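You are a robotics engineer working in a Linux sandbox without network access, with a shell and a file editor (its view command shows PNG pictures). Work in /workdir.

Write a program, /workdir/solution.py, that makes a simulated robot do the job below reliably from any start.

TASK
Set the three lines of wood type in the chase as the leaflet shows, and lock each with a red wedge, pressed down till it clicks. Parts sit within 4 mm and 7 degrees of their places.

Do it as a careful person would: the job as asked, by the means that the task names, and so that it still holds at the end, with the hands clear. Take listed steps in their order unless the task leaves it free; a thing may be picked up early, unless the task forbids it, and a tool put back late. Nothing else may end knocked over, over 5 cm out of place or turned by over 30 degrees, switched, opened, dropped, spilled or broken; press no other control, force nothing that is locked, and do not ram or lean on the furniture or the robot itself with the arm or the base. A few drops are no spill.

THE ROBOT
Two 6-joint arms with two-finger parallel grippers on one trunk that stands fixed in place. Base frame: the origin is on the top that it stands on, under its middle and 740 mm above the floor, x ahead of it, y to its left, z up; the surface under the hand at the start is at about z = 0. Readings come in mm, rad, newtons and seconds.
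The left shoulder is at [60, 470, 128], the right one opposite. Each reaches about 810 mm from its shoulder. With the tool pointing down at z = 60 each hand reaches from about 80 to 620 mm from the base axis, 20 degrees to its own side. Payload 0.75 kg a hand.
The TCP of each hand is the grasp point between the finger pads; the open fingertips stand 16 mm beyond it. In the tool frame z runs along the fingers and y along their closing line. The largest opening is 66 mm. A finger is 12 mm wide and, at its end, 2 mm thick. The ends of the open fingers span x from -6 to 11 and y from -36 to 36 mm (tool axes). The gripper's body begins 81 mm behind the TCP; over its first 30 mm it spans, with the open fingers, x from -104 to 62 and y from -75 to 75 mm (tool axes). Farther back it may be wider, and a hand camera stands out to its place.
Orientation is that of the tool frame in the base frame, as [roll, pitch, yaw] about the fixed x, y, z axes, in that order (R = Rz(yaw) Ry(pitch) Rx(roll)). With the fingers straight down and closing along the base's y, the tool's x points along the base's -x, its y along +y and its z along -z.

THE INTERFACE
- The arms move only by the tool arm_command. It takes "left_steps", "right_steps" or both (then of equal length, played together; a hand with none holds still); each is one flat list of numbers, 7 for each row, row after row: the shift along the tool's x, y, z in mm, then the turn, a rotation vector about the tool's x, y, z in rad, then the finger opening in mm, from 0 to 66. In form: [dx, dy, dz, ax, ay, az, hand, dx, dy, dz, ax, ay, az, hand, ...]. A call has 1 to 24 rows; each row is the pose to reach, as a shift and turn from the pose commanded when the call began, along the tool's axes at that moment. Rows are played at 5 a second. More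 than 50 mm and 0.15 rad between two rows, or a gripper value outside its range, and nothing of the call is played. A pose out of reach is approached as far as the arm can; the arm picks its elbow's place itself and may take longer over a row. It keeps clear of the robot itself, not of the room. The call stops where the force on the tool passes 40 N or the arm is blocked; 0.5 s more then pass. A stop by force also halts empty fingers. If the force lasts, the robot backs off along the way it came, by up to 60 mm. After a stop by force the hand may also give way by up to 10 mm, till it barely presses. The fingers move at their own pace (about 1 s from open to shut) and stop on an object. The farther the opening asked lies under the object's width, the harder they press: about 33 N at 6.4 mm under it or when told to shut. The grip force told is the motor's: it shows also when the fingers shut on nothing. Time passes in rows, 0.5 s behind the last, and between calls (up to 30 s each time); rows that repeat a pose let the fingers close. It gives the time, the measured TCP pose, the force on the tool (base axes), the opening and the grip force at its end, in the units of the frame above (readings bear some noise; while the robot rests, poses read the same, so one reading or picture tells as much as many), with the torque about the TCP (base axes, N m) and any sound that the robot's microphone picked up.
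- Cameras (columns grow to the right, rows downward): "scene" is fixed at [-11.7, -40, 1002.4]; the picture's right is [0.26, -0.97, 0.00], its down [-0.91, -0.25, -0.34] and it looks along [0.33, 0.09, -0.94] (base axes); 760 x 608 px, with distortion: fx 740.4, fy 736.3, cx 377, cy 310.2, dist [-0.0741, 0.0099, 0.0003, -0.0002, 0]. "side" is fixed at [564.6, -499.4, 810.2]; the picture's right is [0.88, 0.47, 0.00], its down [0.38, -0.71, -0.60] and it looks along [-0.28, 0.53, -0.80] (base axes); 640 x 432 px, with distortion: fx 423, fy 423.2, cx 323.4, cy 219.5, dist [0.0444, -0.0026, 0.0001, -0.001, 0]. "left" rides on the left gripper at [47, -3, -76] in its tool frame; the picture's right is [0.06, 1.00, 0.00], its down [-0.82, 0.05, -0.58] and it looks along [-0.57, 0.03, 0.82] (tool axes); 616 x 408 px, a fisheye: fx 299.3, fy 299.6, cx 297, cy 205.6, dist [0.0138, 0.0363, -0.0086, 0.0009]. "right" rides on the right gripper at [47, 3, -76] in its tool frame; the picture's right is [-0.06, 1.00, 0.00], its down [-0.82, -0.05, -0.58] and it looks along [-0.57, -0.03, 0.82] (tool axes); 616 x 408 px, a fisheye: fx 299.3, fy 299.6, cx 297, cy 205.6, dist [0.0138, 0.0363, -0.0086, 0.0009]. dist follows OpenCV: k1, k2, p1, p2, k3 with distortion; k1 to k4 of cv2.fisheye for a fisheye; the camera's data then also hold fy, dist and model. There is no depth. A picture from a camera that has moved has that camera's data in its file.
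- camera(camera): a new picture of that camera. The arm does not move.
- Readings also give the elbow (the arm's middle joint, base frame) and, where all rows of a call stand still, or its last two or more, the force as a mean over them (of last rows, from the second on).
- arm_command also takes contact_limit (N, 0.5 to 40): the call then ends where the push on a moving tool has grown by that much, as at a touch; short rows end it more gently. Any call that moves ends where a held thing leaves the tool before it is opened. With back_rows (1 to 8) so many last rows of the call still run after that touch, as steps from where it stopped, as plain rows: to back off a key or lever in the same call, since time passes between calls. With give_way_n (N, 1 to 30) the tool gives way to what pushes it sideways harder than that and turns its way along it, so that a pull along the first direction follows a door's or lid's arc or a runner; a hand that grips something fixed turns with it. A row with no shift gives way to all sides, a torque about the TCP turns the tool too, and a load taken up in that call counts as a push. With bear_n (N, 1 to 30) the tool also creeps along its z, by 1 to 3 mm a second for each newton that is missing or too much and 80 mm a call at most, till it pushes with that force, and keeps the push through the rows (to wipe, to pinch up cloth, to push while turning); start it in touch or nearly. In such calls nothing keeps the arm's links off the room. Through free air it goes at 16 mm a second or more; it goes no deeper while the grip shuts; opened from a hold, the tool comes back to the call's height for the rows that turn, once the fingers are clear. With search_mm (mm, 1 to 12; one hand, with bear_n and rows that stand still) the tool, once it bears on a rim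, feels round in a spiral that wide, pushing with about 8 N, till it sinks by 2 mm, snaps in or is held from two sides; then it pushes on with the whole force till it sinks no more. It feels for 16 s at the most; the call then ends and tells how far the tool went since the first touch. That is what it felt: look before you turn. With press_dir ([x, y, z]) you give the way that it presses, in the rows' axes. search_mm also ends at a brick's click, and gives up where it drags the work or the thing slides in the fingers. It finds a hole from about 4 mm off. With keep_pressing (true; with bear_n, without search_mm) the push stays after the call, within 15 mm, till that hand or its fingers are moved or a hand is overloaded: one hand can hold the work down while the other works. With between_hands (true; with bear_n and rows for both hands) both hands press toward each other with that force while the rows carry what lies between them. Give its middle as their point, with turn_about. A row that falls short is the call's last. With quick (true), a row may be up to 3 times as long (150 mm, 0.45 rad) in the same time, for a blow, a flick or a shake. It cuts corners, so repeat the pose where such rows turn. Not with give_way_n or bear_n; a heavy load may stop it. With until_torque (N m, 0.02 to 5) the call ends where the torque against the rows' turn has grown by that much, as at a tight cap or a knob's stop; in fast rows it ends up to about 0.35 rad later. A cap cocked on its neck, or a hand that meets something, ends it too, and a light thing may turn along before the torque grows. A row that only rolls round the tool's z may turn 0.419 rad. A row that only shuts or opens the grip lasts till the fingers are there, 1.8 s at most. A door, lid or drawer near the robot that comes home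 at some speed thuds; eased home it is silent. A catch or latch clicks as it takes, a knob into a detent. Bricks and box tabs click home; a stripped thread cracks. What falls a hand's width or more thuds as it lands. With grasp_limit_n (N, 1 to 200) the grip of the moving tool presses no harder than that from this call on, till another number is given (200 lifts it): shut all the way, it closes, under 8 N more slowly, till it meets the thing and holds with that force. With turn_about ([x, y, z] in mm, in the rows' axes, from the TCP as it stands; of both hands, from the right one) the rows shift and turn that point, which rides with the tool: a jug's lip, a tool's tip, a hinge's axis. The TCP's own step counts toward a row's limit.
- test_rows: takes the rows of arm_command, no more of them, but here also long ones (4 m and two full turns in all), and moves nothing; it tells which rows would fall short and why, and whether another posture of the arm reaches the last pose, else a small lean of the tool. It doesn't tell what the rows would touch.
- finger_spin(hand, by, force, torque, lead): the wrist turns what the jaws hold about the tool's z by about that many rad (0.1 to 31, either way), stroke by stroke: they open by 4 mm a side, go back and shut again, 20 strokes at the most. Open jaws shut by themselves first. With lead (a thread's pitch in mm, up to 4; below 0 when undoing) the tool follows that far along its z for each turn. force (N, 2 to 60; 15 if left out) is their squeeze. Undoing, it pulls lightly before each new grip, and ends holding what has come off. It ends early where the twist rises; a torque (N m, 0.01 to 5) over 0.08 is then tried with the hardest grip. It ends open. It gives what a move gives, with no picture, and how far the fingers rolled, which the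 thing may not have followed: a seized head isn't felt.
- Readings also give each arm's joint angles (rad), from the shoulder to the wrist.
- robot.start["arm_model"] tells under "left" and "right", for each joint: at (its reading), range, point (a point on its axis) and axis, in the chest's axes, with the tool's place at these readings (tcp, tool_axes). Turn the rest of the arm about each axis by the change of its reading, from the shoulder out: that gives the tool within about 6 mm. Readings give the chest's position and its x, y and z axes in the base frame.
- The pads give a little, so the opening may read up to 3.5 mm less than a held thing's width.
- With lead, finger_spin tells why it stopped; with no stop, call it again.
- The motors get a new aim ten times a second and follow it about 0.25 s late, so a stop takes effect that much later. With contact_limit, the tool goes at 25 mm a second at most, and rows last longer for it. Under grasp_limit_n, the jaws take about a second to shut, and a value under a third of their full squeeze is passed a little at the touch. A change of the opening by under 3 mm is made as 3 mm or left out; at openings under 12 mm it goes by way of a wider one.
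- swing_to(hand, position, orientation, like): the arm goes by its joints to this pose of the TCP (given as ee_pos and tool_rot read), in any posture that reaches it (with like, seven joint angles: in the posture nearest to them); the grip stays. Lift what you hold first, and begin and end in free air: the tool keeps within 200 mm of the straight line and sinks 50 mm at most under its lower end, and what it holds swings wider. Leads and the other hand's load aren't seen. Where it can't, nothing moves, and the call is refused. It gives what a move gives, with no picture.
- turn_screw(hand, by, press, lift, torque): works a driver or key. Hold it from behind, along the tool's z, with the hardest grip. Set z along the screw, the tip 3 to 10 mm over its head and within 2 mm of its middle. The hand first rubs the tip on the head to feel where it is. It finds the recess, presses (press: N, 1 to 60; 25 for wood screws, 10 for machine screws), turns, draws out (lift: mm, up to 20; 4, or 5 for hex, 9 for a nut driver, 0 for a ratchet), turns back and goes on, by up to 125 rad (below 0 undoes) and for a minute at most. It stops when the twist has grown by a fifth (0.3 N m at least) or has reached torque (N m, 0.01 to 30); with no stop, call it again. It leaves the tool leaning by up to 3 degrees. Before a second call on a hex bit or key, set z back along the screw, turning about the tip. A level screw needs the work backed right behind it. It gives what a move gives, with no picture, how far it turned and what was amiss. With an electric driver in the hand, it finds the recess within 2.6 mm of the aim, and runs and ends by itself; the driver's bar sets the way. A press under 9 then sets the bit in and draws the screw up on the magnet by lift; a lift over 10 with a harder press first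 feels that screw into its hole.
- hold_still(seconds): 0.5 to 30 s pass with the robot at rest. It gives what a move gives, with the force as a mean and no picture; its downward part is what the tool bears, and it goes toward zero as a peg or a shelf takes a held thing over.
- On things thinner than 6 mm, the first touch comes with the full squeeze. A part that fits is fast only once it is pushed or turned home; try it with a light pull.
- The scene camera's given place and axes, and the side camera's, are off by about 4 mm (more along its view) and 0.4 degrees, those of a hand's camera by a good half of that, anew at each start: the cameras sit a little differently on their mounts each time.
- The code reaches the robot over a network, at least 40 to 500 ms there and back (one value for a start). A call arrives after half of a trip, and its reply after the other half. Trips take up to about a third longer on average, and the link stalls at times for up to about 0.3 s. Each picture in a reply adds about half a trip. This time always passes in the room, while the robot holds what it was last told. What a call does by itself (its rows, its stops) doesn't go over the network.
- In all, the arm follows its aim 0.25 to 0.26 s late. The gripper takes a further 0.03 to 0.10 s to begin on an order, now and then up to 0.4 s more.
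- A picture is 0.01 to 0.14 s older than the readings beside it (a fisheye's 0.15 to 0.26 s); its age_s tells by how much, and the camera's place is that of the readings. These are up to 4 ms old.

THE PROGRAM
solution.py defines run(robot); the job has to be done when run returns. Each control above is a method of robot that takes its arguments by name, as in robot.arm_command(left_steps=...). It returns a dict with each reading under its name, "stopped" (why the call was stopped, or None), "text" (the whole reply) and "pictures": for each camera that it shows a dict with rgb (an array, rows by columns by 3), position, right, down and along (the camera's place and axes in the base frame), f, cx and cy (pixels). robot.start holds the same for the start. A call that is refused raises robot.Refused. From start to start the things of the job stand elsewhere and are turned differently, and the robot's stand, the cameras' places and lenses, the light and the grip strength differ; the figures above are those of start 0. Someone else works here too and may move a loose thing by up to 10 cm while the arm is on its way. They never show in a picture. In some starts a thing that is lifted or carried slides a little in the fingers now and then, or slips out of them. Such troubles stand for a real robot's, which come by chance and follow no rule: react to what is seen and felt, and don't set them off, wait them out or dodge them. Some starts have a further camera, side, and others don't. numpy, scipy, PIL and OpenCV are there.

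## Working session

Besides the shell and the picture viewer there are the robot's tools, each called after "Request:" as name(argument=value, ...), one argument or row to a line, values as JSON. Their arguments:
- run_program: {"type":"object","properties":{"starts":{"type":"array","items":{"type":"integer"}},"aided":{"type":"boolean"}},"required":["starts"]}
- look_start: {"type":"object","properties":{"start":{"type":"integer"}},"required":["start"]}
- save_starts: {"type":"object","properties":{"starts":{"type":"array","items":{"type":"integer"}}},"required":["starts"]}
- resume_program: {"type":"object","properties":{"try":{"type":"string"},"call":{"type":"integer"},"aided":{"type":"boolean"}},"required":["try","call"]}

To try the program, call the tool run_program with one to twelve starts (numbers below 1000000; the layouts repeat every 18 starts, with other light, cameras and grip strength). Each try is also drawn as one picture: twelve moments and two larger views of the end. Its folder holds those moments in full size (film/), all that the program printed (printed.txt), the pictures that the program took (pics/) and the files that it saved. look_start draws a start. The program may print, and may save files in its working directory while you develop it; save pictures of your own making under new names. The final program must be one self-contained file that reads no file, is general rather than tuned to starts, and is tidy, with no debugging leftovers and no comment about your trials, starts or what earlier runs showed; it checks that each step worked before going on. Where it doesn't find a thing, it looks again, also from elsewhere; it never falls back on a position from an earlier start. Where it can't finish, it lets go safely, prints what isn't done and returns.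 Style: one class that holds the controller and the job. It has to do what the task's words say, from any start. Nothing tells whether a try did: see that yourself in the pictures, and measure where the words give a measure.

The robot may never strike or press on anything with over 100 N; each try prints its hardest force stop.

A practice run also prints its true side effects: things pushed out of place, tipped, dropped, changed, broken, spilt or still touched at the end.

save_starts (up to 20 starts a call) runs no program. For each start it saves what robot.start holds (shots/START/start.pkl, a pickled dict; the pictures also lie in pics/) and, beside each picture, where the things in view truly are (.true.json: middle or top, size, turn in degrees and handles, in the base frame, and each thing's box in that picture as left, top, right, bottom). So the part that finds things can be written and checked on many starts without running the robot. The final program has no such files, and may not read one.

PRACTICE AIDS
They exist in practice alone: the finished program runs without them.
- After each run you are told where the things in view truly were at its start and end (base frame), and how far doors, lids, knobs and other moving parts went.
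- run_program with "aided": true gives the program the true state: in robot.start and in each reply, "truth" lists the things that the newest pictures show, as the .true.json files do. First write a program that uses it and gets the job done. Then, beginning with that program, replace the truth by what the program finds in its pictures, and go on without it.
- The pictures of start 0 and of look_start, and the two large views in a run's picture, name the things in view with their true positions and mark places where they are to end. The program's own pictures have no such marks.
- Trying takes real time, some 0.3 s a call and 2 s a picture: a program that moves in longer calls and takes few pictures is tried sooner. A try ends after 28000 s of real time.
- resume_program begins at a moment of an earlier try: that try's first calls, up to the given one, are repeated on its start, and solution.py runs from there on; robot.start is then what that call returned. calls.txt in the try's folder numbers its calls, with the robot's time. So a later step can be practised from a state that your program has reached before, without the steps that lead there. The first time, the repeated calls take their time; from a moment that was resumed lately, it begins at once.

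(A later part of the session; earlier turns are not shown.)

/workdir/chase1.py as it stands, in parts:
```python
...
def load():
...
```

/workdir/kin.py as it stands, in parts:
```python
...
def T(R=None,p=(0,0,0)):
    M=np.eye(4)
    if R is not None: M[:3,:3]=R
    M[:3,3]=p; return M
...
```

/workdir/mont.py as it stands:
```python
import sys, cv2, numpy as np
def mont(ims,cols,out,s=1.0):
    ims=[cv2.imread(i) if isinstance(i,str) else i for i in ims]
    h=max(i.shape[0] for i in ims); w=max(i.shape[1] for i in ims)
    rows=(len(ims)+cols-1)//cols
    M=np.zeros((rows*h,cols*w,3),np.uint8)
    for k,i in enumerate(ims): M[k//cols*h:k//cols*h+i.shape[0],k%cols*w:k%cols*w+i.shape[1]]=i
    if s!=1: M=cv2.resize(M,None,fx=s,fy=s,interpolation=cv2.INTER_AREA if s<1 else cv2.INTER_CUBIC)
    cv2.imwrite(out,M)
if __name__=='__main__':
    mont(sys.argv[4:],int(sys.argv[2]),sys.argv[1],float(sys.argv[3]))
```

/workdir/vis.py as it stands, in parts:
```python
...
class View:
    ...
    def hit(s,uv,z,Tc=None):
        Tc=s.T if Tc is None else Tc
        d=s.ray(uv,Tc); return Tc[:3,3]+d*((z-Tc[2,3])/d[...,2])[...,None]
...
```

```bash
cd /workdir; cat glyph.py; cat vis.py; cat kin.py
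```

```text
import numpy as np, cv2
from vis import *
def arc(cx,cy,rx,ry,a0,a1,n=24):
    a=np.radians(np.linspace(a0,a1,n)); return list(zip(cx+rx*np.cos(a),cy+ry*np.sin(a)))
def stroke(im,pts,w,res,val=1):
    h,wd=im.shape; f=lambda p:np.round((np.array(p)*[1,-1]*res+[wd/2-.5,h/2-.5])*16).astype(np.int32)
    p=np.array(pts,float); t=np.gradient(p,axis=0); t/=np.linalg.norm(t,axis=1)[:,None]; n=t[:,::-1]*[1,-1]*w/2
    for i in range(len(p)-1): cv2.fillConvexPoly(im,f([p[i]+n[i],p[i+1]+n[i+1],p[i+1]-n[i+1],p[i]-n[i]]),val,8,4)
W=4.2
stem=[(6,-12),(6,12)]; top=[(-8,10),(8,10)]; bot=[(-8,-10),(8,-10)]; mid=[(-5.5,0),(8,0)]
bowl=[(8,10)]+arc(-.5,4.5,5.5,5.5,90,270)+[(8,-1)]
G={'T':[top,[(0,-12),(0,12)]],'E':[stem,top,bot,mid],'F':[stem,top,mid],'L':[stem,bot],
 'A':[[(-6,-12),(-.5,12)],[(6,-12),(.5,12)],[(-4,-4.5),(4,-4.5)]],'U':[[(-6,12)]+arc(0,-4,6,6,180,360)+[(6,12)]],
 'C':[arc(0,0,6,10,145,-145)],'G':[arc(0,0,6,10,145,-175),[(-8,-1.5),(0,-1.5)]],'P':[stem,bowl],'R':[stem,bowl,[(-.5,-1),(-6,-12)]]}
def draw(k,res=8):
    w=44 if len(k)>1 else 22
    im=np.zeros((30*res,w*res),np.uint8)
    P=lambda p:np.round((np.array(p)*[1,-1]*res+[w*res/2-.5,15*res-.5])*16).astype(np.int32)
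    if k in G:
        for s in G[k]: stroke(im,s,W,res)
    elif k=='leaf':
        u=np.linspace(0,1,40); x=-19.3+33*u; y=10.2*np.sin(np.pi*u**1.15)**.72
        cv2.fillPoly(im,[P(np.r_[np.c_[x,np.nan_to_num(y)],np.c_[x,-np.nan_to_num(y)][::-1]])],1,8,4); stroke(im,[(13,0),(19,0)],2,res); stroke(im,[(-13.5,0),(10.5,0)],1,res,0)
    else:
        for cx in(-10,10):
            for a in range(6): cv2.fillPoly(im,[P(arc(cx+5.6*np.sin(a*np.pi/3),5.6*np.cos(a*np.pi/3),3.3,3.3,0,360))],1,8,4)
            cv2.fillPoly(im,[P(arc(cx,0,5,5,0,360))],1,8,4); cv2.fillPoly(im,[P(arc(cx,0,2.4,2.4,0,360))],0,8,4)
    return im.astype(np.float32)
KINDS=list(G)+['leaf','flower']
def kind(t): return t['name'].split()[1].upper() if 'letter' in t['name'] else t['name'].split()[0]
def width(k): return 44 if len(k)>1 else 22
HI={k:draw(k) for k in KINDS}
def templ(k,res,blur):
    return cv2.resize(cv2.GaussianBlur(HI[k],(0,0),blur*8),(int(width(k)*res),int(30*res)),interpolation=cv2.INTER_AREA)
def feat(v):
    if not hasattr(v,'g'): v.g=np.log(v.img@np.float32([.7,.3,0])+8)
    return v.g
def ppm(v,F):
    u=v.proj([F[:3,3],F[:3,3]+F[:3,0],F[:3,3]+F[:3,1]]); return np.sqrt(abs(np.linalg.det(u[1:]-u[0])))
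def search(v,F,k,reach,angs=(-6,0,6)):
    best=(-1,None)
    for a in angs:
        Fa=F@flat(0,0,0,np.radians(a)); im=v.rect(Fa,width(k)+2*reach,30+2*reach,1,feat(v))
        m=cv2.matchTemplate(im,-templ(k,1,.7)[1:-1,1:-1],cv2.TM_CCOEFF_NORMED); _,s,_,(i,j)=cv2.minMaxLoc(m)
        if s>best[0]: best=(s,Fa@flat(i-reach-1,reach+1-j,0,0))
    return best
def align(v,F,k,nit=6):
    res=2; sc=ppm(v,F); t=templ(k,res,np.hypot(1.0/sc,.3)); w=width(k)
    gx,gy=np.meshgrid((np.arange(w*res)+.5)/res-w/2,15-(np.arange(30*res)+.5)/res)
    m=(abs(gx)<w/2-1.2)&(abs(gy)<13.8); tx=np.gradient(t,axis=1)[m]*res; ty=-np.gradient(t,axis=0)[m]*res; x=gx[m]; y=gy[m]; t=t[m]
    A=np.c_[t,t*0+1,x,y,tx,ty,ty*x-tx*y,tx*x+ty*y]; Ai=np.linalg.pinv(A); F=F.copy()
    for i in range(nit):
        g=v.rect(F,w,30,res,v.img@np.float32([.7,.3,0]))[m]; c=Ai@g; d=-c[4:]/c[0]
        d=np.clip(d,[-1.5,-1.5,-.1,-.05],[1.5,1.5,.1,.05])
        F=F@flat(d[0],d[1],0,d[2])@np.diag([1+d[3],1+d[3],1,1])
    return -np.corrcoef(g,t)[0,1],F
VP=np.array([[8,0,0,1],[-8,0,0,1],[0,8,0,1],[0,-8,0,1.]])
def pts(F,Q=VP): return (Q@F.T)[:,:3]
def perturb(Tc,d): return T(rv(d[3:])@Tc[:3,:3],Tc[:3,3]+d[:3])
import numpy as np, cv2, pickle
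from kin import *
class View:
    def __init__(s,p):
        s.rgb=p['rgb']; s.img=s.rgb.astype(np.float32); s.h,s.w=s.rgb.shape[:2]
        s.f=np.array([p['f'],p.get('fy',p['f'])]); s.c=np.array([p['cx'],p['cy']]); s.k=np.array(p['dist'],float); s.fish=p['model']=='fisheye'
        s.T0=T(Rot.from_matrix(np.array([p['right'],p['down'],p['along']]).T).as_matrix(),p['position']); s.T=s.T0.copy()
    def proj(s,P,Tc=None):
        Tc=s.T if Tc is None else Tc
        X=(np.asarray(P,float)-Tc[:3,3])@Tc[:3,:3]; k=s.k
        if s.fish:
            r=np.hypot(X[...,0],X[...,1])+1e-9; t=np.minimum(np.arctan2(r,X[...,2]),1.5); t2=t*t
            u=X[...,:2]*(t*(1+t2*(k[0]+t2*(k[1]+t2*(k[2]+t2*k[3]))))/r)[...,None]
        else:
            x=X[...,0]/X[...,2]; y=X[...,1]/X[...,2]; r2=x*x+y*y; g=1+r2*(k[0]+r2*(k[1]+r2*k[4]))
            u=np.stack([x*g+2*k[2]*x*y+k[3]*(r2+2*x*x),y*g+k[2]*(r2+2*y*y)+2*k[3]*x*y],-1)
        return u*s.f+s.c
    def ray(s,uv,Tc=None):
        Tc=s.T if Tc is None else Tc
        uv=np.asarray(uv,float); Km=np.array([[s.f[0],0,s.c[0]],[0,s.f[1],s.c[1]],[0,0,1]])
        u=(cv2.fisheye.undistortPoints if s.fish else cv2.undistortPoints)(uv.reshape(-1,1,2),Km,s.k).reshape(uv.shape)
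        d=np.concatenate([u,np.ones(u.shape[:-1]+(1,))],-1)@Tc[:3,:3].T
        return d/np.linalg.norm(d,axis=-1,keepdims=True)
    def hit(s,uv,z,Tc=None):
        Tc=s.T if Tc is None else Tc
        d=s.ray(uv,Tc); return Tc[:3,3]+d*((z-Tc[2,3])/d[...,2])[...,None]
    def rect(s,F,w,h,res,img=None):
        gx,gy=np.meshgrid((np.arange(int(w*res))+.5)/res-w/2,h/2-(np.arange(int(h*res))+.5)/res)
        P=F[:3,3]+gx[...,None]*F[:3,0]+gy[...,None]*F[:3,1]
        uv=s.proj(P).astype(np.float32)
        return cv2.remap(s.img if img is None else img,uv,None,cv2.INTER_LINEAR)
def flat(x,y,z,yaw): return T(rv([0,0,yaw]),[x,y,z])
def hand_pics(run):
    L=pickle.load(open(f'runs/{run}/log.pkl','rb')); out=[]
    for n,k,r,c in L:
        if n=='camera' and k['camera'] in('left','right'): out.append((k['camera'],View(r['pictures'][k['camera']]),c,r.get('truth')))
    return L,out
import numpy as np
from scipy.spatial.transform import Rotation as Rot
J=[0,1,3,4,5,6]
def T(R=None,p=(0,0,0)):
    M=np.eye(4)
    if R is not None: M[:3,:3]=R
    M[:3,3]=p; return M
def rv(v): return Rot.from_rotvec(v).as_matrix()
def rlog(R): return Rot.from_matrix(R).as_rotvec()
def rpose(r,h): return T(Rot.from_euler('xyz',r[h+'_tool_rot']).as_matrix(),r[h+'_ee_pos'])
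def rq(r,h): return np.array(r[h+'_joint angles'])[J]
class Kin:
    def __init__(s,start,h):
        m=start['arm_model'][h]; c=np.array(start['chest position'])
        s.at=np.array(m['at'])[J]; s.pt=np.array(m['point'])[J]+c; s.ax=np.array(m['axis'])[J]
        s.ax/=np.linalg.norm(s.ax,axis=1)[:,None]
        s.rng=np.array(m['range'])[J]
        s.M=T(Rot.from_matrix(np.array(m['tool_axes']).T).as_matrix(),np.array(m['tcp'])+c)
    def fk(s,q,jac=False):
        A=np.eye(4); ax=[];pt=[]
        for i in range(6):
            ax.append(A[:3,:3]@s.ax[i]); pt.append(A[:3,:3]@s.pt[i]+A[:3,3])
            R=rv(s.ax[i]*(q[i]-s.at[i])); A=A@T(R,s.pt[i]-R@s.pt[i])
        A=A@s.M
        if not jac: return A
        ax=np.array(ax); pt=np.array(pt)
        return A,np.vstack([np.cross(ax,A[:3,3]-pt).T,ax.T])
    def ik(s,G,q):
        q=np.array(q,float)
        for i in range(30):
            A,Jc=s.fk(q,True)
            e=np.r_[G[:3,3]-A[:3,3],rlog(G[:3,:3]@A[:3,:3].T)]
            d=np.linalg.solve(Jc,e); d*=min(1,0.5/max(np.abs(d).max(),1e-9)); q+=d
            if np.abs(d).max()<1e-7: break
        return q
```

```bash
cd /workdir; cat devlib.py; cat chase1.py; cat pnp.py; cat fr.py
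```

```text
import numpy as np, pickle, time
LOG=[]
class Dev:
    def __init__(s,robot):
        s.robot=robot; s.r=robot.start; s.C={h:rpose(s.r,h) for h in('left','right')}
        s.K={h:Kin(s.r,h) for h in s.C}; LOG.append(('start',{},robot.start,None)); s.w={'left':66,'right':66}
    def call(s,name,**k):
        r=getattr(s.robot,name)(**k)
        if 'left_ee_pos' in r: s.r=r
        LOG.append((name,k,r,{h:s.C[h].copy() for h in s.C} if name!='camera' else s.r))
        return r
    def cmd(s,h,G,w=None,step=30,hold=0,**kw):
        if w is not None: s.w[h]=w
        C=s.C[h]; D=np.linalg.inv(C)@G; d=D[:3,3]; a=rlog(D[:3,:3])
        n=int(max(1,np.ceil(np.linalg.norm(d)/step),np.ceil(np.linalg.norm(a)/0.14)))
        if n+hold>24:
            s.cmd(h,C@T(rv(a/2),d/2),w,step); return s.cmd(h,G,w,step,hold,**kw)
        rows=[]
        for k in list(range(1,n+1))+[n]*hold: rows+=list(d*k/n)+list(a*k/n)+[s.w[h]]
        s.C[h]=G.copy()
        return s.call('arm_command',**{h+'_steps':[float(x) for x in rows]},**kw)
    def pic(s,c): return s.call('camera',camera=c)
    def save(s): pickle.dump(LOG,open('log.pkl','wb'))
def down(p,yaw=0,tilt=0): return T((Rot.from_euler('z',yaw,degrees=True)*Rot.from_euler('y',180-tilt,degrees=True)).as_matrix(),p)
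from pnp import *
from mont import mont
from scipy.ndimage import map_coordinates, gaussian_filter1d
# geometry: pitch, halfwidth, half length, floor z, chamfer w, chamfer h, red x, strip top z
G0=np.array([48.7,16.2,75,3,2,3,-58.,14,77,87,14,16.2])
def edges(g,cam):
    pitch,hw,hl,zf,cw,ch,xr,zs,oy,ox,zt,hw2=g; out=[]
    def wall(c,z,w,sg,zt):
        prof=[(w,zf),(w,zt-ch),(w+sg*cw,zt)]
        return min(prof,key=lambda p:sg*(c+(p[0]-c)*(z-zf)/(z-p[1])))
    for i in(-1,0,1):
        for sg in(-1,1):
            y,z=wall(cam[1],cam[2],i*pitch+sg*(hw2 if i==sg else hw),sg,zt if i==sg else zs)
            for x in np.arange(-52,66,6.): out.append((x,y,z,0,-sg,0))
        x,z=wall(cam[0],cam[2],hl,1,zt)
        for y in np.arange(-9,10,3.):
            out.append((x,i*pitch+y,z,-1,0,0)); out.append((xr,i*pitch+y,zf,1,0,0))
        x,z=wall(cam[0],cam[2],-hl,-1,zt)
        for y in np.arange(-9,10,3.): out.append((x,i*pitch+y,z,1,0,2))
    for sg in(-1,1):
        for x in np.arange(-80,81,8.): out.append((x,sg*oy,0 if sg*cam[1]>oy else zt,0,sg,1))
        for y in np.arange(-70,71,7.): out.append((sg*ox,y,0 if sg*cam[0]>ox else zt,sg,0,1))
    return np.array(out)
MIX=np.float32([[0,.3,.7],[-.8,1.8,0],[1,-1,0]])
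def match(v,F,g,reach,m):
    cam=(np.linalg.inv(F)@v.T)[:3,3]; E=edges(g,cam); P=E[:,:3]@F[:3,:3].T+F[:3,3]
    N=np.c_[E[:,3:5],0*E[:,0]]@F[:3,:3].T; Tn=np.cross(N,[0,0,1])
    u=v.proj(P); t=v.proj(P+Tn)-u; t/=np.linalg.norm(t,axis=1)[:,None]; n=t[:,::-1]*[1,-1]; n*=np.sign(((v.proj(P+N)-u)*n).sum(1))[:,None]
    s=np.arange(-reach-2,reach+2.1,.5); uv=u[:,None,None]+s[None,None,:,None]*n[:,None,None]+np.arange(-3,4)[None,:,None,None]*t[:,None,None]
    im=cv2.remap(v.img,uv.reshape(len(u),-1,2).astype(np.float32),None,cv2.INTER_LINEAR).reshape(len(u),7,-1,3).mean(1)
    bad=cv2.remap(m.astype(np.uint8),uv[:,3].astype(np.float32),None,cv2.INTER_NEAREST,borderValue=1).any(1)
    pr=(im*MIX[E[:,5].astype(int)][:,None]).sum(2); gr=gaussian_filter1d(pr,1.5,axis=1,order=1)*2
    j=gr[:,4:-4].argmax(1)+4; i=np.arange(len(u)); a,b,c=gr[i,j-1],gr[i,j],gr[i,j+1]
    ok=~bad&(b>=a)&(b>=c)&(b>2.5); off=s[j]+.25*(a-c)/np.minimum(a-2*b+c,-1e-6)
    return np.where(ok)[0],(u+off[:,None]*n)[ok],n[ok]
def res(v,Tc,F,g,M):
    cam=(np.linalg.inv(F)@Tc)[:3,3]; E=edges(g,cam)[M[0]]
    return ((v.proj(E[:,:3]@F[:3,:3].T+F[:3,3],Tc)-M[1])*M[2]).sum(1)
XS=[1,1,1,.01,.01,.01]
def fit(v,F,g,reaches=(16,10,6,4)):
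    m=finger_mask(v)
    for reach in reaches:
        M=match(v,F,g,reach,m)
        r=least_squares(lambda d:np.r_[res(v,perturb(v.T,d),F,g,M),d[:3]/10,d[3:]/.05],np.zeros(6),loss='cauchy',f_scale=reach/6,x_scale=XS); v.T=perturb(v.T,r.x)
    return M,r.fun[:-6]
def load():
    D=[]
    for run,E in [('003_start0',{'right':[0,0,0,0,0,0],'left':[0]*6}),('004_start1',{'right':[7,11,0,-1.8,-4.2,1],'left':[0,-3,0,-1.5,-1,-2]}),('004_start2',{'right':[2,-3,1,-1.4,-1.5,-3.3],'left':[-3,0,2,0,.6,-1.9]})][1:]:
        L,P=hand_pics(run)
        for h,v,r,tr in P:
            p=np.array(r[h+'_ee_pos']); c=[t for t in tr if 'chase' in t['name']][0]
            if np.abs(p[:2]-c['centre'][:2]).max()>60: continue
            e=np.array(E[h],float); R=rpose(r,h); v.T=perturb(R,np.r_[e[:3],np.radians(e[3:])])@np.linalg.inv(R)@v.T0
            D.append((v,flat(*c['centre'][:2],0,np.radians(c['yaw'])),h,r,run))
    return D
if __name__=='__main__':
    np.set_printoptions(precision=2,suppress=True,linewidth=200)
    D=load(); g=G0.copy()
    for it in range(3):
        Ms=[]
        for v,F,*_ in D:
            M,r=fit(v,F,g,(22,16,10,6,4) if it==0 else (6,4)); Ms.append(M); v.q=(len(r),np.median(abs(r)))
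        print([('%d %.2f'%v.q) for v,*_ in D])
        use=[i for i,d in enumerate(D) if d[0].q[1]<.7 and d[0].q[0]>70]
        ng=len(g); sig=np.array([2,2,2,2,2,2,3,2,.2,.2,.2,2])
        f=lambda x:np.r_[np.concatenate([res(D[i][0],perturb(D[i][0].T,x[ng+6*k:ng+6*k+6]),D[i][1],x[:ng],Ms[i]) for k,i in enumerate(use)]),(x[:ng]-G0)/sig]
        sp=np.zeros((sum(len(Ms[i][0]) for i in use)+ng,ng+6*len(use))); sp[:,:ng]=1; o=0
        for k,i in enumerate(use): sp[o:o+len(Ms[i][0]),ng+6*k:ng+6*k+6]=1; o+=len(Ms[i][0])
        r=least_squares(f,np.r_[g,np.zeros(6*len(use))],loss='cauchy',f_scale=.5,jac_sparsity=sp,x_scale=np.r_[np.ones(ng),XS*len(use)],max_nfev=25); g=r.x[:ng]
        for k,i in enumerate(use): D[i][0].T=perturb(D[i][0].T,r.x[ng+6*k:ng+6*k+6])
        print(len(use),g)
    ims=[]
    for (v,F,*_),M in list(zip(D,Ms))[::6]:
        im=v.rgb[...,::-1].copy(); e=res(v,v.T,F,g,M)
        for u,x in zip(M[1],e): cv2.circle(im,tuple(np.round(u).astype(int)),1,(0,255,0) if abs(x)<1 else (255,0,255),-1)
        ims.append(im[:300])
    mont(ims,3,'tmp/a.png')
    pickle.dump([(d[0].T,d[0].T0,d[0].q,d[2],{k:x for k,x in d[3].items() if k!='pictures'},d[4]) for d in D],open('tmp/chaseposes.pkl','wb'))
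from glyph import *
from scipy.optimize import least_squares
def finger_mask(v):
    g=cv2.GaussianBlur(v.img.max(2),(0,0),1.5); m=(g<45).astype(np.uint8)
    m=cv2.morphologyEx(m,cv2.MORPH_OPEN,np.ones((13,13),np.uint8))
    return cv2.dilate(m,np.ones((7,7),np.uint8))>0
def visible(v,F,k,m):
    w=width(k)/2; Q=np.array([[x,y,0,1] for x in(-w,0,w) for y in(-15,0,15)]); P=pts(F,Q); u=v.proj(P)
    if (u<1).any() or (u[:,0]>v.w-2).any() or (u[:,1]>v.h-2).any(): return False
    d=v.T[:3,3]-F[:3,3]
    return not m[u[:,1].astype(int),u[:,0].astype(int)].any() and d[2]/np.linalg.norm(d)>.5
def solve(v,tr,dz=-.75):
    m=finger_mask(v); bl=[(kind(t),flat(*t['centre'][:2],t['foot_top_z'][1]+dz,np.radians(t['yaw']))) for t in tr if 'chase' not in t['name']]
    v.T=v.T0.copy(); d=np.zeros(6)
    for reach in(24,6,3):
        obs=[]
        for k,F in bl:
            if not visible(v,F,k,m): continue
            s,F1=search(v,F,k,reach)
            if s<.6: continue
            s,F1=align(v,F1,k)
            if s>.8: obs.append((k,F,v.proj(pts(F1)),s,F1))
        if not obs: return None,[]
        P=np.vstack([pts(o[1]) for o in obs]); U=np.vstack([o[2] for o in obs])
        f=lambda d:np.r_[(v.proj(P,perturb(v.T0,d))-U).ravel(),d[:3]/30,d[3:]/.2]
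        r=least_squares(f,d,loss='soft_l1',x_scale=[1,1,1,.01,.01,.01]); d=r.x; v.T=perturb(v.T0,d)
    v.rms=np.sqrt(np.mean(r.fun[:-6]**2))
    return d,obs
if __name__=='__main__':
    np.set_printoptions(precision=1,suppress=True,linewidth=200)
    acc={k:[] for k in KINDS}
    for run in ['004_start1','004_start2']:
        L,P=hand_pics(run)
        for h,v,r,tr in P:
            d,obs=solve(v,tr)
            if d is None or len(obs)<3: continue
            E=rpose(r,h); Et=v.T@np.linalg.inv(v.T0)@E
            print(h[0],len(obs),'%.2f %.2f'%(v.rms,np.mean([o[3] for o in obs])),E[:3,3].round(),'yaw %4.0f'%np.degrees(np.arctan2(-E[1,0],-E[0,0])),'dp',Et[:3,3]-E[:3,3],'dr',np.degrees(d[3:]))
            for k,F,u,s,F1 in obs:
                if ppm(v,F)>1.5: acc[k].append(v.rect(F1,width(k)+8,38,8)[...,0])
    from mont import mont
    ims=[]
    for k in KINDS:
        if not acc[k]: continue
        a=np.mean([(x-x.mean())/x.std() for x in acc[k]],0); a=cv2.cvtColor(np.clip(150+55*a,0,255).astype(np.uint8),cv2.COLOR_GRAY2BGR)
        cs,_=cv2.findContours(np.pad(HI[k],32).astype(np.uint8),cv2.RETR_LIST,cv2.CHAIN_APPROX_NONE); cv2.drawContours(a,cs,-1,(0,0,255))
        cv2.rectangle(a,(32,32),(32+width(k)*8,32+240),(0,255,0)); cv2.putText(a,str(len(acc[k])),(0,20),0,.6,(255,0,0)); ims.append(a)
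    cv2.imwrite('tmp/a.png',np.vstack([np.hstack(ims[:6]),np.pad(np.hstack(ims[6:]),((0,0),(0,6*240-sum(i.shape[1] for i in ims[6:])),(0,0)))]))
from vis import *
import json
np.set_printoptions(precision=1,suppress=True,linewidth=200)
Rz=lambda a:rv([0,0,a]); Ry=lambda a:rv([0,a,0])
U,Fo,H,OFF=305.94,300,200,.1974
def ik(G,sh):
    w=G[:3,3]-H*G[:3,2]-sh; a1=np.arctan2(w[1],w[0]); r=np.hypot(w[0],w[1]); d=np.hypot(r,w[2])
    c=(d*d-U*U-Fo*Fo)/(2*U*Fo)
    if c>1: return None
    e=np.arccos(c); a2=np.arctan2(r,w[2])-np.arctan2(Fo*np.sin(e),U+Fo*c)-OFF; a3=e+OFF
    R=(Rz(a1)@Ry(a2+a3)).T@G[:3,:3]
    return np.array([a1,a2,a3,np.arctan2(R[1,2],R[0,2]),np.arccos(R[2,2]),np.arctan2(R[2,1],-R[2,0])])
SH={'left':np.array([60,470,128.]),'right':np.array([60,-470,128.])}
def lev(q):
    r1=U*np.sin(q[1]+OFF); r2=Fo*np.sin(q[1]+q[2]); r3=H*np.sin(q[1]+q[2]+q[4]); return r1/1000,r2/1000,r3/1000
if __name__=='__main__':
  for run in ['003_start0','004_start1','004_start2','005_start3','005_start0']:
    if run[:3]=='003': continue
    L=pickle.load(open(f'runs/{run}/log.pkl','rb'))
    for h in('right','left'):
        rows=[]; qp=ik(rpose(L[0][2],h),SH[h]); cp=qp
        for n,k,r,c in L:
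            if n!='arm_command' or h+'_steps' not in k: continue
            if 'out of reach' in r['text']: break
            q=ik(rpose(r,h),SH[h]); qc=ik(c[h],SH[h]); rows.append(np.r_[q,qc-q,q-qp,qc-cp,lev(q)]); qp=q; cp=qc
        A=np.array(rows); s=''
        if h=='right' and run=='004_start1': print(q,rq(r,h))
        for j in range(6):
            m=(abs(A[:,12+j])>(.004 if run[:3]=='004' else .02))&(A[:,12+j]*A[:,18+j]>0); sg=np.sign(A[m,12+j]); y=A[m,6+j]*1e3
            g=A[m,24]+.45*A[m,25]-.3
            X=np.c_[sg*0+1,sg] if j!=1 else np.c_[sg*0+1,sg,g,g*sg]
            if m.sum()<5: s+=' | --'; continue
            c=np.linalg.lstsq(X,y,rcond=None)[0]; s+=' | %s ~%.1f'%(c,np.std(y-X@c))
        print(run,h[0],len(A),s)
  from devlib import *
  LINES=[['T','E','A','R','leaf'],['flower','G','L','U','E'],list('CREATE')]
  for s in range(18):
    ch=[t for t in json.load(open(f'shots/{s}/pics/000_scene.true.json'))['things'] if 'chase' in t['name']][0]; C=flat(*ch['centre'][:2],0,np.radians(ch['yaw'])); out=''
    for i,l in enumerate(LINES):
        x=74.5
        for k in l+['w']:
            w=16 if k=='w' else 44 if len(k)>1 else 22; x-=w; o=''
            for h in SH:
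                best='--'
                for t in range(0,36,5):
                    for sg in(1,-1):
                        G=C@T(None,[x+w/2,49.2*(1-i),56])@T(Ry(np.pi+sg*np.radians(t)))@T(None,[0,0,-16]); q=ik(G,SH[h])
                        if q is not None and q[2]>.5 and best=='--': best='%2d'%t
                o+=best+'/'
            out+=o[:-1]+' '
        out+='| '
    print('%2d'%s,out)
```

View /workdir/start0/pics/000_scene.png

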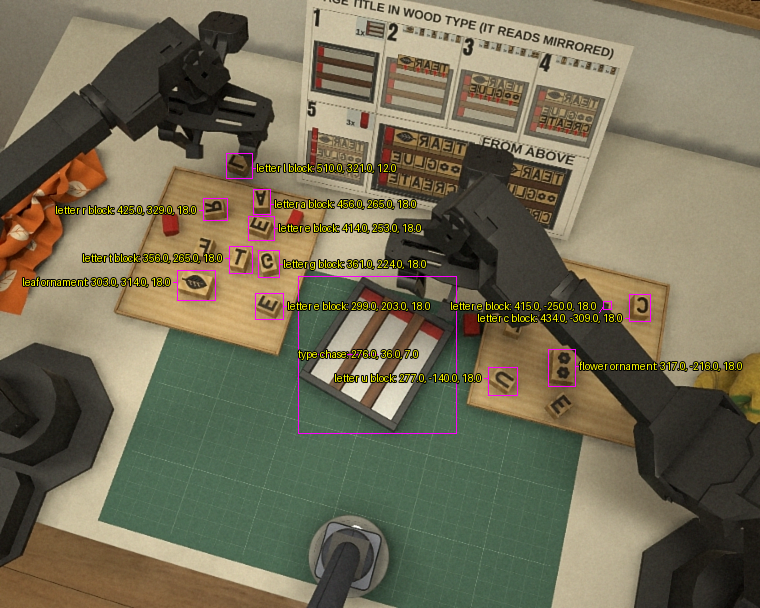

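View /workdir/start0/pics/000_side.png

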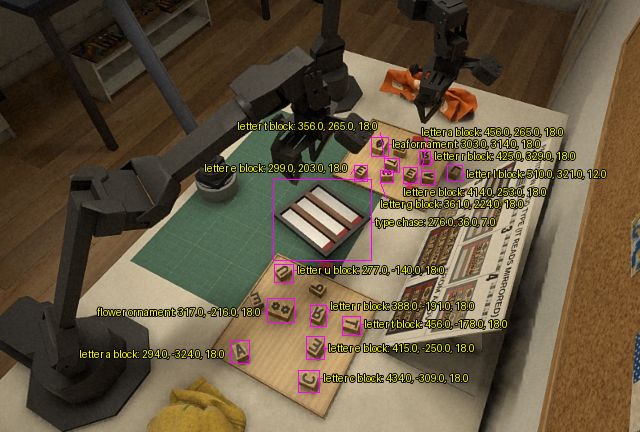

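```bash
cd /workdir; cat solution.py | tail -75; cat ident.py; ls runs runs/005_start3 runs/005_start3/pics | head -120; cat mont.py
```

```text
def down(p,yaw=0,tilt=0): return T((Rot.from_euler('z',yaw,degrees=True)*Rot.from_euler('y',180-tilt,degrees=True)).as_matrix(),p)
class View:
    def __init__(s,p):
        s.rgb=p['rgb']; s.img=s.rgb.astype(np.float32); s.h,s.w=s.rgb.shape[:2]
        s.f=np.array([p['f'],p.get('fy',p['f'])]); s.c=np.array([p['cx'],p['cy']]); s.k=np.array(p['dist'],float); s.fish=p['model']=='fisheye'
        s.T0=T(Rot.from_matrix(np.array([p['right'],p['down'],p['along']]).T).as_matrix(),p['position']); s.T=s.T0.copy()
    def proj(s,P,Tc=None):
        Tc=s.T if Tc is None else Tc
        X=(np.asarray(P,float)-Tc[:3,3])@Tc[:3,:3]; k=s.k
        if s.fish:
            r=np.hypot(X[...,0],X[...,1])+1e-9; t=np.minimum(np.arctan2(r,X[...,2]),1.5); t2=t*t
            u=X[...,:2]*(t*(1+t2*(k[0]+t2*(k[1]+t2*(k[2]+t2*k[3]))))/r)[...,None]
        else:
            x=X[...,0]/X[...,2]; y=X[...,1]/X[...,2]; r2=x*x+y*y; g=1+r2*(k[0]+r2*(k[1]+r2*k[4]))
            u=np.stack([x*g+2*k[2]*x*y+k[3]*(r2+2*x*x),y*g+k[2]*(r2+2*y*y)+2*k[3]*x*y],-1)
        return u*s.f+s.c
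    def ray(s,uv,Tc=None):
        Tc=s.T if Tc is None else Tc
        uv=np.asarray(uv,float); Km=np.array([[s.f[0],0,s.c[0]],[0,s.f[1],s.c[1]],[0,0,1]])
        u=(cv2.fisheye.undistortPoints if s.fish else cv2.undistortPoints)(uv.reshape(-1,1,2),Km,s.k).reshape(uv.shape)
        d=np.concatenate([u,np.ones(u.shape[:-1]+(1,))],-1)@Tc[:3,:3].T
        return d/np.linalg.norm(d,axis=-1,keepdims=True)
    def hit(s,uv,z,Tc=None):
        Tc=s.T if Tc is None else Tc
        d=s.ray(uv,Tc); return Tc[:3,3]+d*((z-Tc[2,3])/d[...,2])[...,None]
    def rect(s,F,w,h,res,img=None):
        gx,gy=np.meshgrid((np.arange(int(w*res))+.5)/res-w/2,h/2-(np.arange(int(h*res))+.5)/res)
        P=F[:3,3]+gx[...,None]*F[:3,0]+gy[...,None]*F[:3,1]
        uv=s.proj(P).astype(np.float32)
        return cv2.remap(s.img if img is None else img,uv,None,cv2.INTER_LINEAR)
def flat(x,y,z,yaw): return T(rv([0,0,yaw]),[x,y,z])
def hand_pics(run):
    L=pickle.load(open(f'runs/{run}/log.pkl','rb')); out=[]
    for n,k,r,c in L:
        if n=='camera' and k['camera'] in('left','right'): out.append((k['camera'],View(r['pictures'][k['camera']]),c,r.get('truth')))
    return L,out
import cv2
def run(robot):
    d=Dev(robot)
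    d.cmd('left',down([200,430,250])); d.cmd('right',down([200,-430,250]),hold=1); v=View(d.pic('scene')['pictures']['scene']); d.pic('side')
    rng=np.random.default_rng(int(robot.start['left_ee_pos'][0]*10))
    tr=robot.start['truth']; ch=[t for t in tr if 'chase' in t['name']][0]
    Fi=np.linalg.inv(flat(*ch['centre'][:2],0,np.radians(ch['yaw']))); W=[]
    R,G,B=cv2.GaussianBlur(v.img,(0,0),.8).transpose(2,0,1)
    n,lab,st,ce=cv2.connectedComponentsWithStats(((R>2.0*G)&(R>50)&(G-B<.13*R)).astype(np.uint8))
    for i in range(1,n):
        p=v.hit(ce[i],15); a=st[i,4]*(np.linalg.norm(p-v.T[:3,3])/v.f[0])**2
        if a<250 or a>1600 or p[0]>510 or p[0]<150 or abs(p[1])>450 or np.abs((Fi@np.r_[p,1])[:2]).max()<88: continue
        W.append(p)
    print(W)
    def reach(h,G):
        K=d.K[h]; q=K.ik(G,rq(d.r,h)); return (q>K.rng[:,0]+.1).all() and (q<K.rng[:,1]-.1).all() and q[2]>.35 and np.abs(K.fk(q)-G).max()<.1
    for h,sg in(('right',-1),('left',1)):
        for w in(66,45,30,10):
            d.cmd(h,down([480,sg*330,230]),w=w,hold=5); d.pic(h)
        d.w[h]=66
        for k in range(6):
            d.cmd(h,down([rng.uniform(300,420),sg*rng.uniform(190,330),rng.uniform(110,180)],rng.uniform(-110,110)-sg*30),hold=1); d.pic(h)
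        for p in W:
            if p[1]*sg<0: continue
            for yaw in(-100,-30,30,100):
                yaw-=sg*30; u=np.array([np.cos(np.radians(yaw)),np.sin(np.radians(yaw)),0]); o=rng.choice([-30,0,40])
                d.cmd(h,down(np.r_[p[:2],75]-u*o,yaw),hold=1); d.pic(h)
        d.cmd(h,down(np.r_[ch['centre'][:2],130],-sg*50))
        for k in range(14):
            yaw=rng.uniform(-150,150)-sg*50; tilt=0 if k<10 else rng.uniform(-30,30)
            p=np.r_[ch['centre'][:2]+rng.uniform(-40,40,2),rng.uniform(70,120)]
            G=down(p,yaw,tilt)
            if not reach(h,G): continue
            d.cmd(h,down(p+[0,0,20],-sg*50))
            d.cmd(h,perturb(G,np.r_[rng.normal(size=2)*20,25,rng.normal(size=3)*.06])); d.cmd(h,G,hold=1); d.pic(h)
        d.cmd(h,down(np.r_[ch['centre'][:2],150],-sg*50))
        d.cmd(h,down([250,sg*400,250]))
    d.save()
def perturb(Tc,d): return T(rv(d[3:])@Tc[:3,:3],Tc[:3,3]+d[:3])
from chase1 import *
g=np.array([49.22,15.67,74.44,3.95,2.02,3.09,-58.83,13.8,76.56,86.42,11.51,15.6])
np.set_printoptions(precision=1,suppress=True,linewidth=200)
def blocks_obs(v,tr,reach,m):
    obs=[]
    for t in tr:
        if 'chase' in t['name']: continue
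        k=kind(t); F=flat(*t['centre'][:2],t['foot_top_z'][1]-.75,np.radians(t['yaw']))
        if not visible(v,F,k,m): continue
        s,F1=search(v,F,k,reach)
        if s<.6: continue
        s,F1=align(v,F1,k)
        if s>.8: obs.append((k,F,v.proj(pts(F1)),s,F1))
    return obs
OUT={}
for run in ['004_start1','004_start2','005_start0','005_start3','005_start4','005_start9']:
    L=pickle.load(open(f'runs/{run}/log.pkl','rb')); S=L[0][2]
    for h in('right','left'):
        K=Kin(S,h); Es=[]; rows=[]; hist=[rq(S,h)]; sgn=np.zeros(6); qref=rq(S,h)
        for idx,(n,k,r,c) in enumerate(L):
            if n=='arm_command':
                q=rq(r,h); sgn=np.clip(sgn+(q-qref)/.005,-1,1); qref=q; qc=K.ik(c[h],q)
            if n!='camera' or k['camera']!=h: continue
            v=View(r['pictures'][h]); tr=r['truth']; R=rpose(c,h); m=finger_mask(v)
            if not tr: continue
            ch=[t for t in tr if 'chase' in t['name']][0]; Fc=flat(*ch['centre'][:2],0,np.radians(ch['yaw']))
            near=np.abs(R[:2,3]-Fc[:2,3]).max()<65
            e0=np.median(Es,0) if Es else np.zeros(6)
            cam=lambda e:perturb(R,e)@np.linalg.inv(R)@v.T0
            e=e0.copy(); ok=True
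            for rb,rc in((24 if not Es else 14,22),(5,12),(3,6),(3,4)):
                v.T=cam(e); obs=blocks_obs(v,tr,rb,m); M=match(v,Fc,g,rc,m) if near else None
                if not near and len(obs)<3: ok=False; break
                def f(e):
                    Tc=cam(e); o=[(v.proj(pts(b[1]),Tc)-b[2]).ravel()/(1+ppm(v,b[1])*.5) for b in obs]
                    if near: o.append(res(v,Tc,Fc,g,M)/.6)
                    return np.concatenate(o+[(e-e0)/[20,20,20,.1,.1,.1]])
                s=least_squares(f,e,loss='cauchy',f_scale=rc/4,x_scale=XS); e=s.x
            if not ok or np.median(abs(s.fun))>.6: continue
            Es.append(e); rows.append(dict(idx=idx,q=K.ik(R,rq(c,h)),R=R,e=e,H=s.jac.T@s.jac,near=near,sgn=sgn.copy(),qc=qc,Fc=Fc,mount=np.linalg.inv(R)@v.T0,Tc=cam(e),nb=len(obs)))
        OUT[run,h]=(S['arm_model'],S['chest position'],rows); print(run,h,len(rows),sum(r['near'] for r in rows),np.median(Es,0)*[1,1,1,57,57,57],np.std(Es,0)*[1,1,1,57,57,57])
    if run=='005_start0':
        for i,(n,k,r,c) in enumerate(L):
            if r.get('truth') and n=='arm_command':
                p=[t['centre'] for t in r['truth'] if 'leaf' in t['name']][0]
                if i>3 and p!=p0: print(i,p,r['left_ee_pos'],r['left_ft_force'])
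                p0=p
pickle.dump(OUT,open('tmp/ident.pkl','wb'))
runs:
002_start1
003_start0
004_start1
004_start2
005_start0
005_start3
005_start4
005_start9

runs/005_start3:
calls.txt
film
film.png
log.pkl
pics
printed.txt
solution.py

runs/005_start3/pics:
000_left.json
000_left.png
000_right.json
000_right.png
000_scene.json
000_scene.png
000_side.json
000_side.png
004_scene.json
004_scene.png
005_side.json
005_side.png
007_right.json
007_right.png
010_right.json
010_right.png
012_right.json
012_right.png
014_right.json
014_right.png
017_right.json
017_right.png
019_right.json
019_right.png
022_right.json
022_right.png
024_right.json
024_right.png
027_right.json
027_right.png
029_right.json
029_right.png
032_right.json
032_right.png
034_right.json
034_right.png
037_right.json
037_right.png
039_right.json
039_right.png
045_right.json
045_right.png
050_right.json
050_right.png
055_right.json
055_right.png
060_right.json
060_right.png
065_right.json
065_right.png
070_right.json
070_right.png
075_right.json
075_right.png
081_right.json
081_right.png
086_right.json
086_right.png
091_right.json
091_right.png
096_left.json
096_left.png
098_left.json
098_left.png
100_left.json
100_left.png
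103_left.json
103_left.png
105_left.json
105_left.png
108_left.json
108_left.png
110_left.json
110_left.png
112_left.json
112_left.png
115_left.json
115_left.png
117_left.json
117_left.png
119_left.json
119_left.png
122_left.json
122_left.png
124_left.json
124_left.png
126_left.json
126_left.png
129_left.json
129_left.png
131_left.json
131_left.png
133_left.json
133_left.png
135_left.json
135_left.png
import sys, cv2, numpy as np
def mont(ims,cols,out,s=1.0):
    ims=[cv2.imread(i) if isinstance(i,str) else i for i in ims]
    h=max(i.shape[0] for i in ims); w=max(i.shape[1] for i in ims)
    rows=(len(ims)+cols-1)//cols
    M=np.zeros((rows*h,cols*w,3),np.uint8)
    for k,i in enumerate(ims): M[k//cols*h:k//cols*h+i.shape[0],k%cols*w:k%cols*w+i.shape[1]]=i
    if s!=1: M=cv2.resize(M,None,fx=s,fy=s,interpolation=cv2.INTER_AREA if s<1 else cv2.INTER_CUBIC)
    cv2.imwrite(out,M)
if __name__=='__main__':
    mont(sys.argv[4:],int(sys.argv[2]),sys.argv[1],float(sys.argv[3]))
```

```bash
cd /workdir; p=runs/005_start3/pics; python3 mont.py tmp/a.png 3 1 $p/007_right.png $p/010_right.png $p/012_right.png $p/014_right.png $p/017_right.png $p/032_right.png $p/034_right.png $p/037_right.png $p/039_right.png $p/045_right.png $p/122_left.png $p/124_left.png
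```

```text
(no output)
```

View /workdir/tmp/a.png

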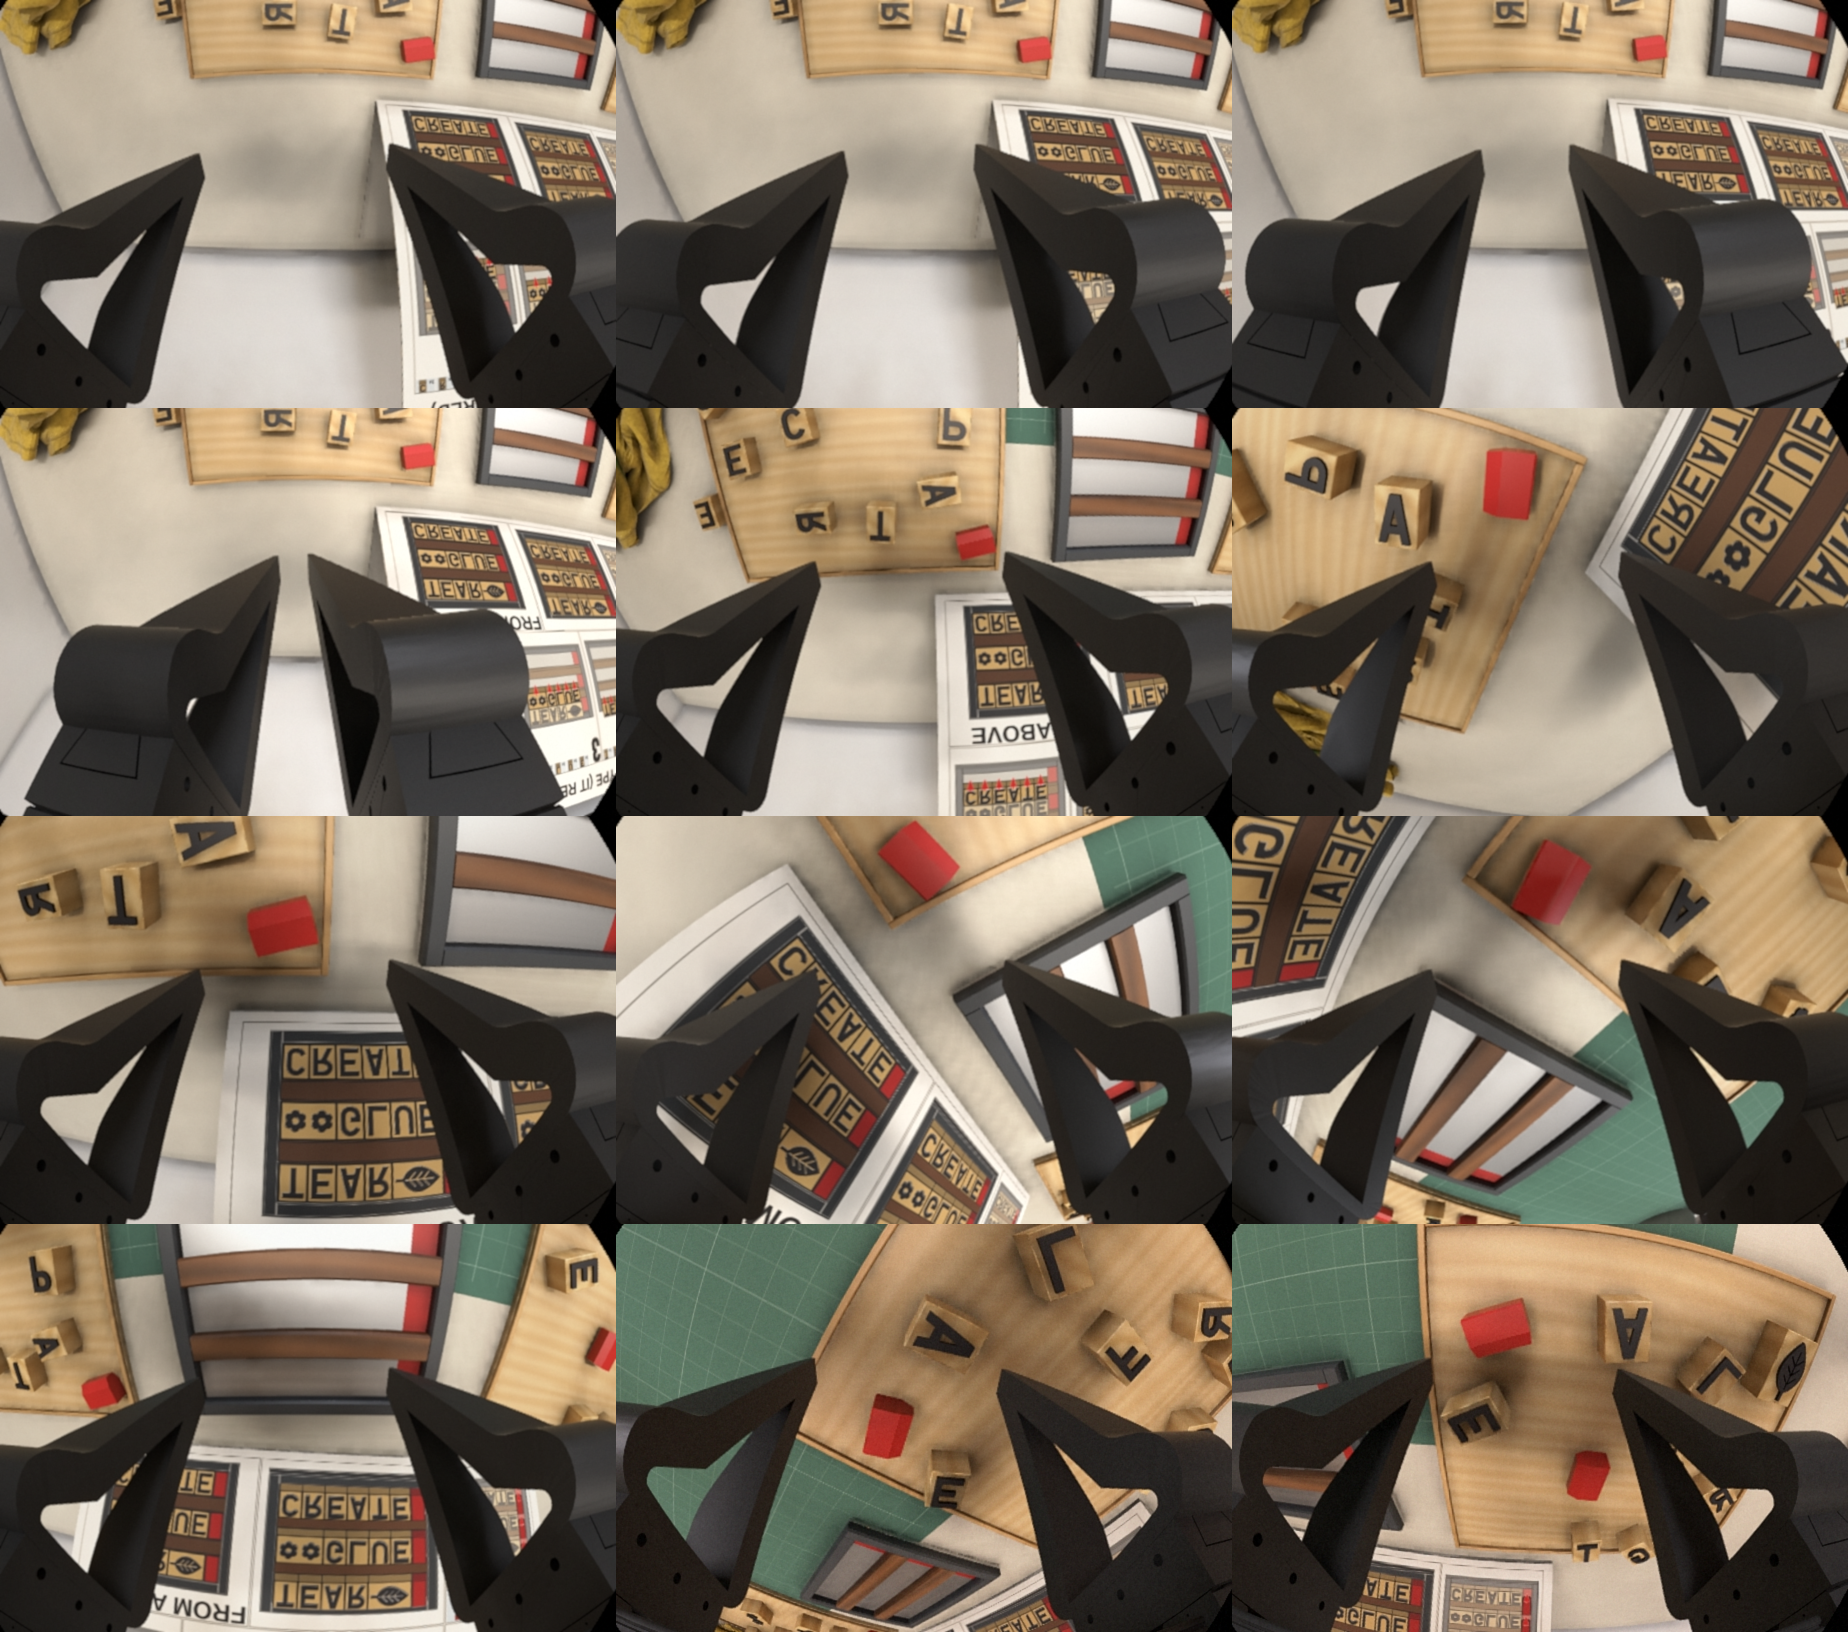

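```bash
cd /workdir; cat > w0.py <<'E'
from chase1 import *
OUT=pickle.load(open('tmp/ident.pkl','rb')); ims=[]; D=[]
for run in ['004_start1','004_start2','005_start0','005_start3','005_start4','005_start9']:
    L=pickle.load(open(f'runs/{run}/log.pkl','rb'))
    for h in('right','left'):
        for row in OUT[run,h][2]:
            v=View(L[row['idx']][2]['pictures'][h]); v.T=row['Tc']
            R,G,B=cv2.GaussianBlur(v.img,(0,0),.8).transpose(2,0,1)
            n,lab,st,ce=cv2.connectedComponentsWithStats(((R>2.0*G)&(R>50)&(G-B<.13*R)).astype(np.uint8))
            for i in range(1,n):
                p=v.hit(ce[i],14); d=np.linalg.norm(p-v.T[:3,3]); a=st[i,4]*(d/v.f[0])**2
                if a<400 or a>1600 or p[0]>500 or p[0]<150 or abs(p[1])>450 or np.abs((np.linalg.inv(row['Fc'])@np.r_[p,1])[:2]).max()<88 or d>230: continue
                D.append((run,h,row['idx'],p,d,ce[i],L[row['idx']][2]['pictures'][h],v.T))
pickle.dump(D,open('tmp/wedges.pkl','wb'))
groups=[]
for d in D:
    for g in groups:
        if g[0][0]==d[0] and np.linalg.norm(g[0][3]-d[3])<14: g.append(d); break
    else: groups.append([d])
for g in groups:
    print(g[0][0],g[0][3].round(),len(g))
    if len(g)<3: continue
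    g=sorted(g,key=lambda d:d[4])[:5]
    for k in range(5):
        if k>=len(g): ims.append(np.zeros((10,10,3),np.uint8)); continue
        d=g[k]; ims.append(cv2.resize(cv2.getRectSubPix(d[6]['rgb'][...,::-1].copy(),(100,100),tuple(d[5])),None,fx=2,fy=2,interpolation=cv2.INTER_CUBIC))
pickle.dump(groups,open('tmp/wedges.pkl','wb'))
mont(ims,10,'tmp/a.png')
E
python3 w0.py
```

```text
004_start1 [324. 207.  14.] 8
004_start2 [ 271. -176.   14.] 2
004_start2 [297. 193.  14.] 2
005_start0 [341. -79.  14.] 3
005_start0 [440. 203.  14.] 3
005_start3 [ 457. -222.   14.] 5
005_start3 [383. 171.  14.] 5
005_start3 [290. 111.  14.] 5
005_start4 [ 242. -187.   14.] 1
005_start4 [ 284. -209.   14.] 2
005_start4 [359. 288.  14.] 1
005_start4 [417. 205.  14.] 3
005_start9 [ 292. -181.   14.] 5
005_start9 [437. 207.  14.] 9
005_start9 [260. 196.  14.] 1
```

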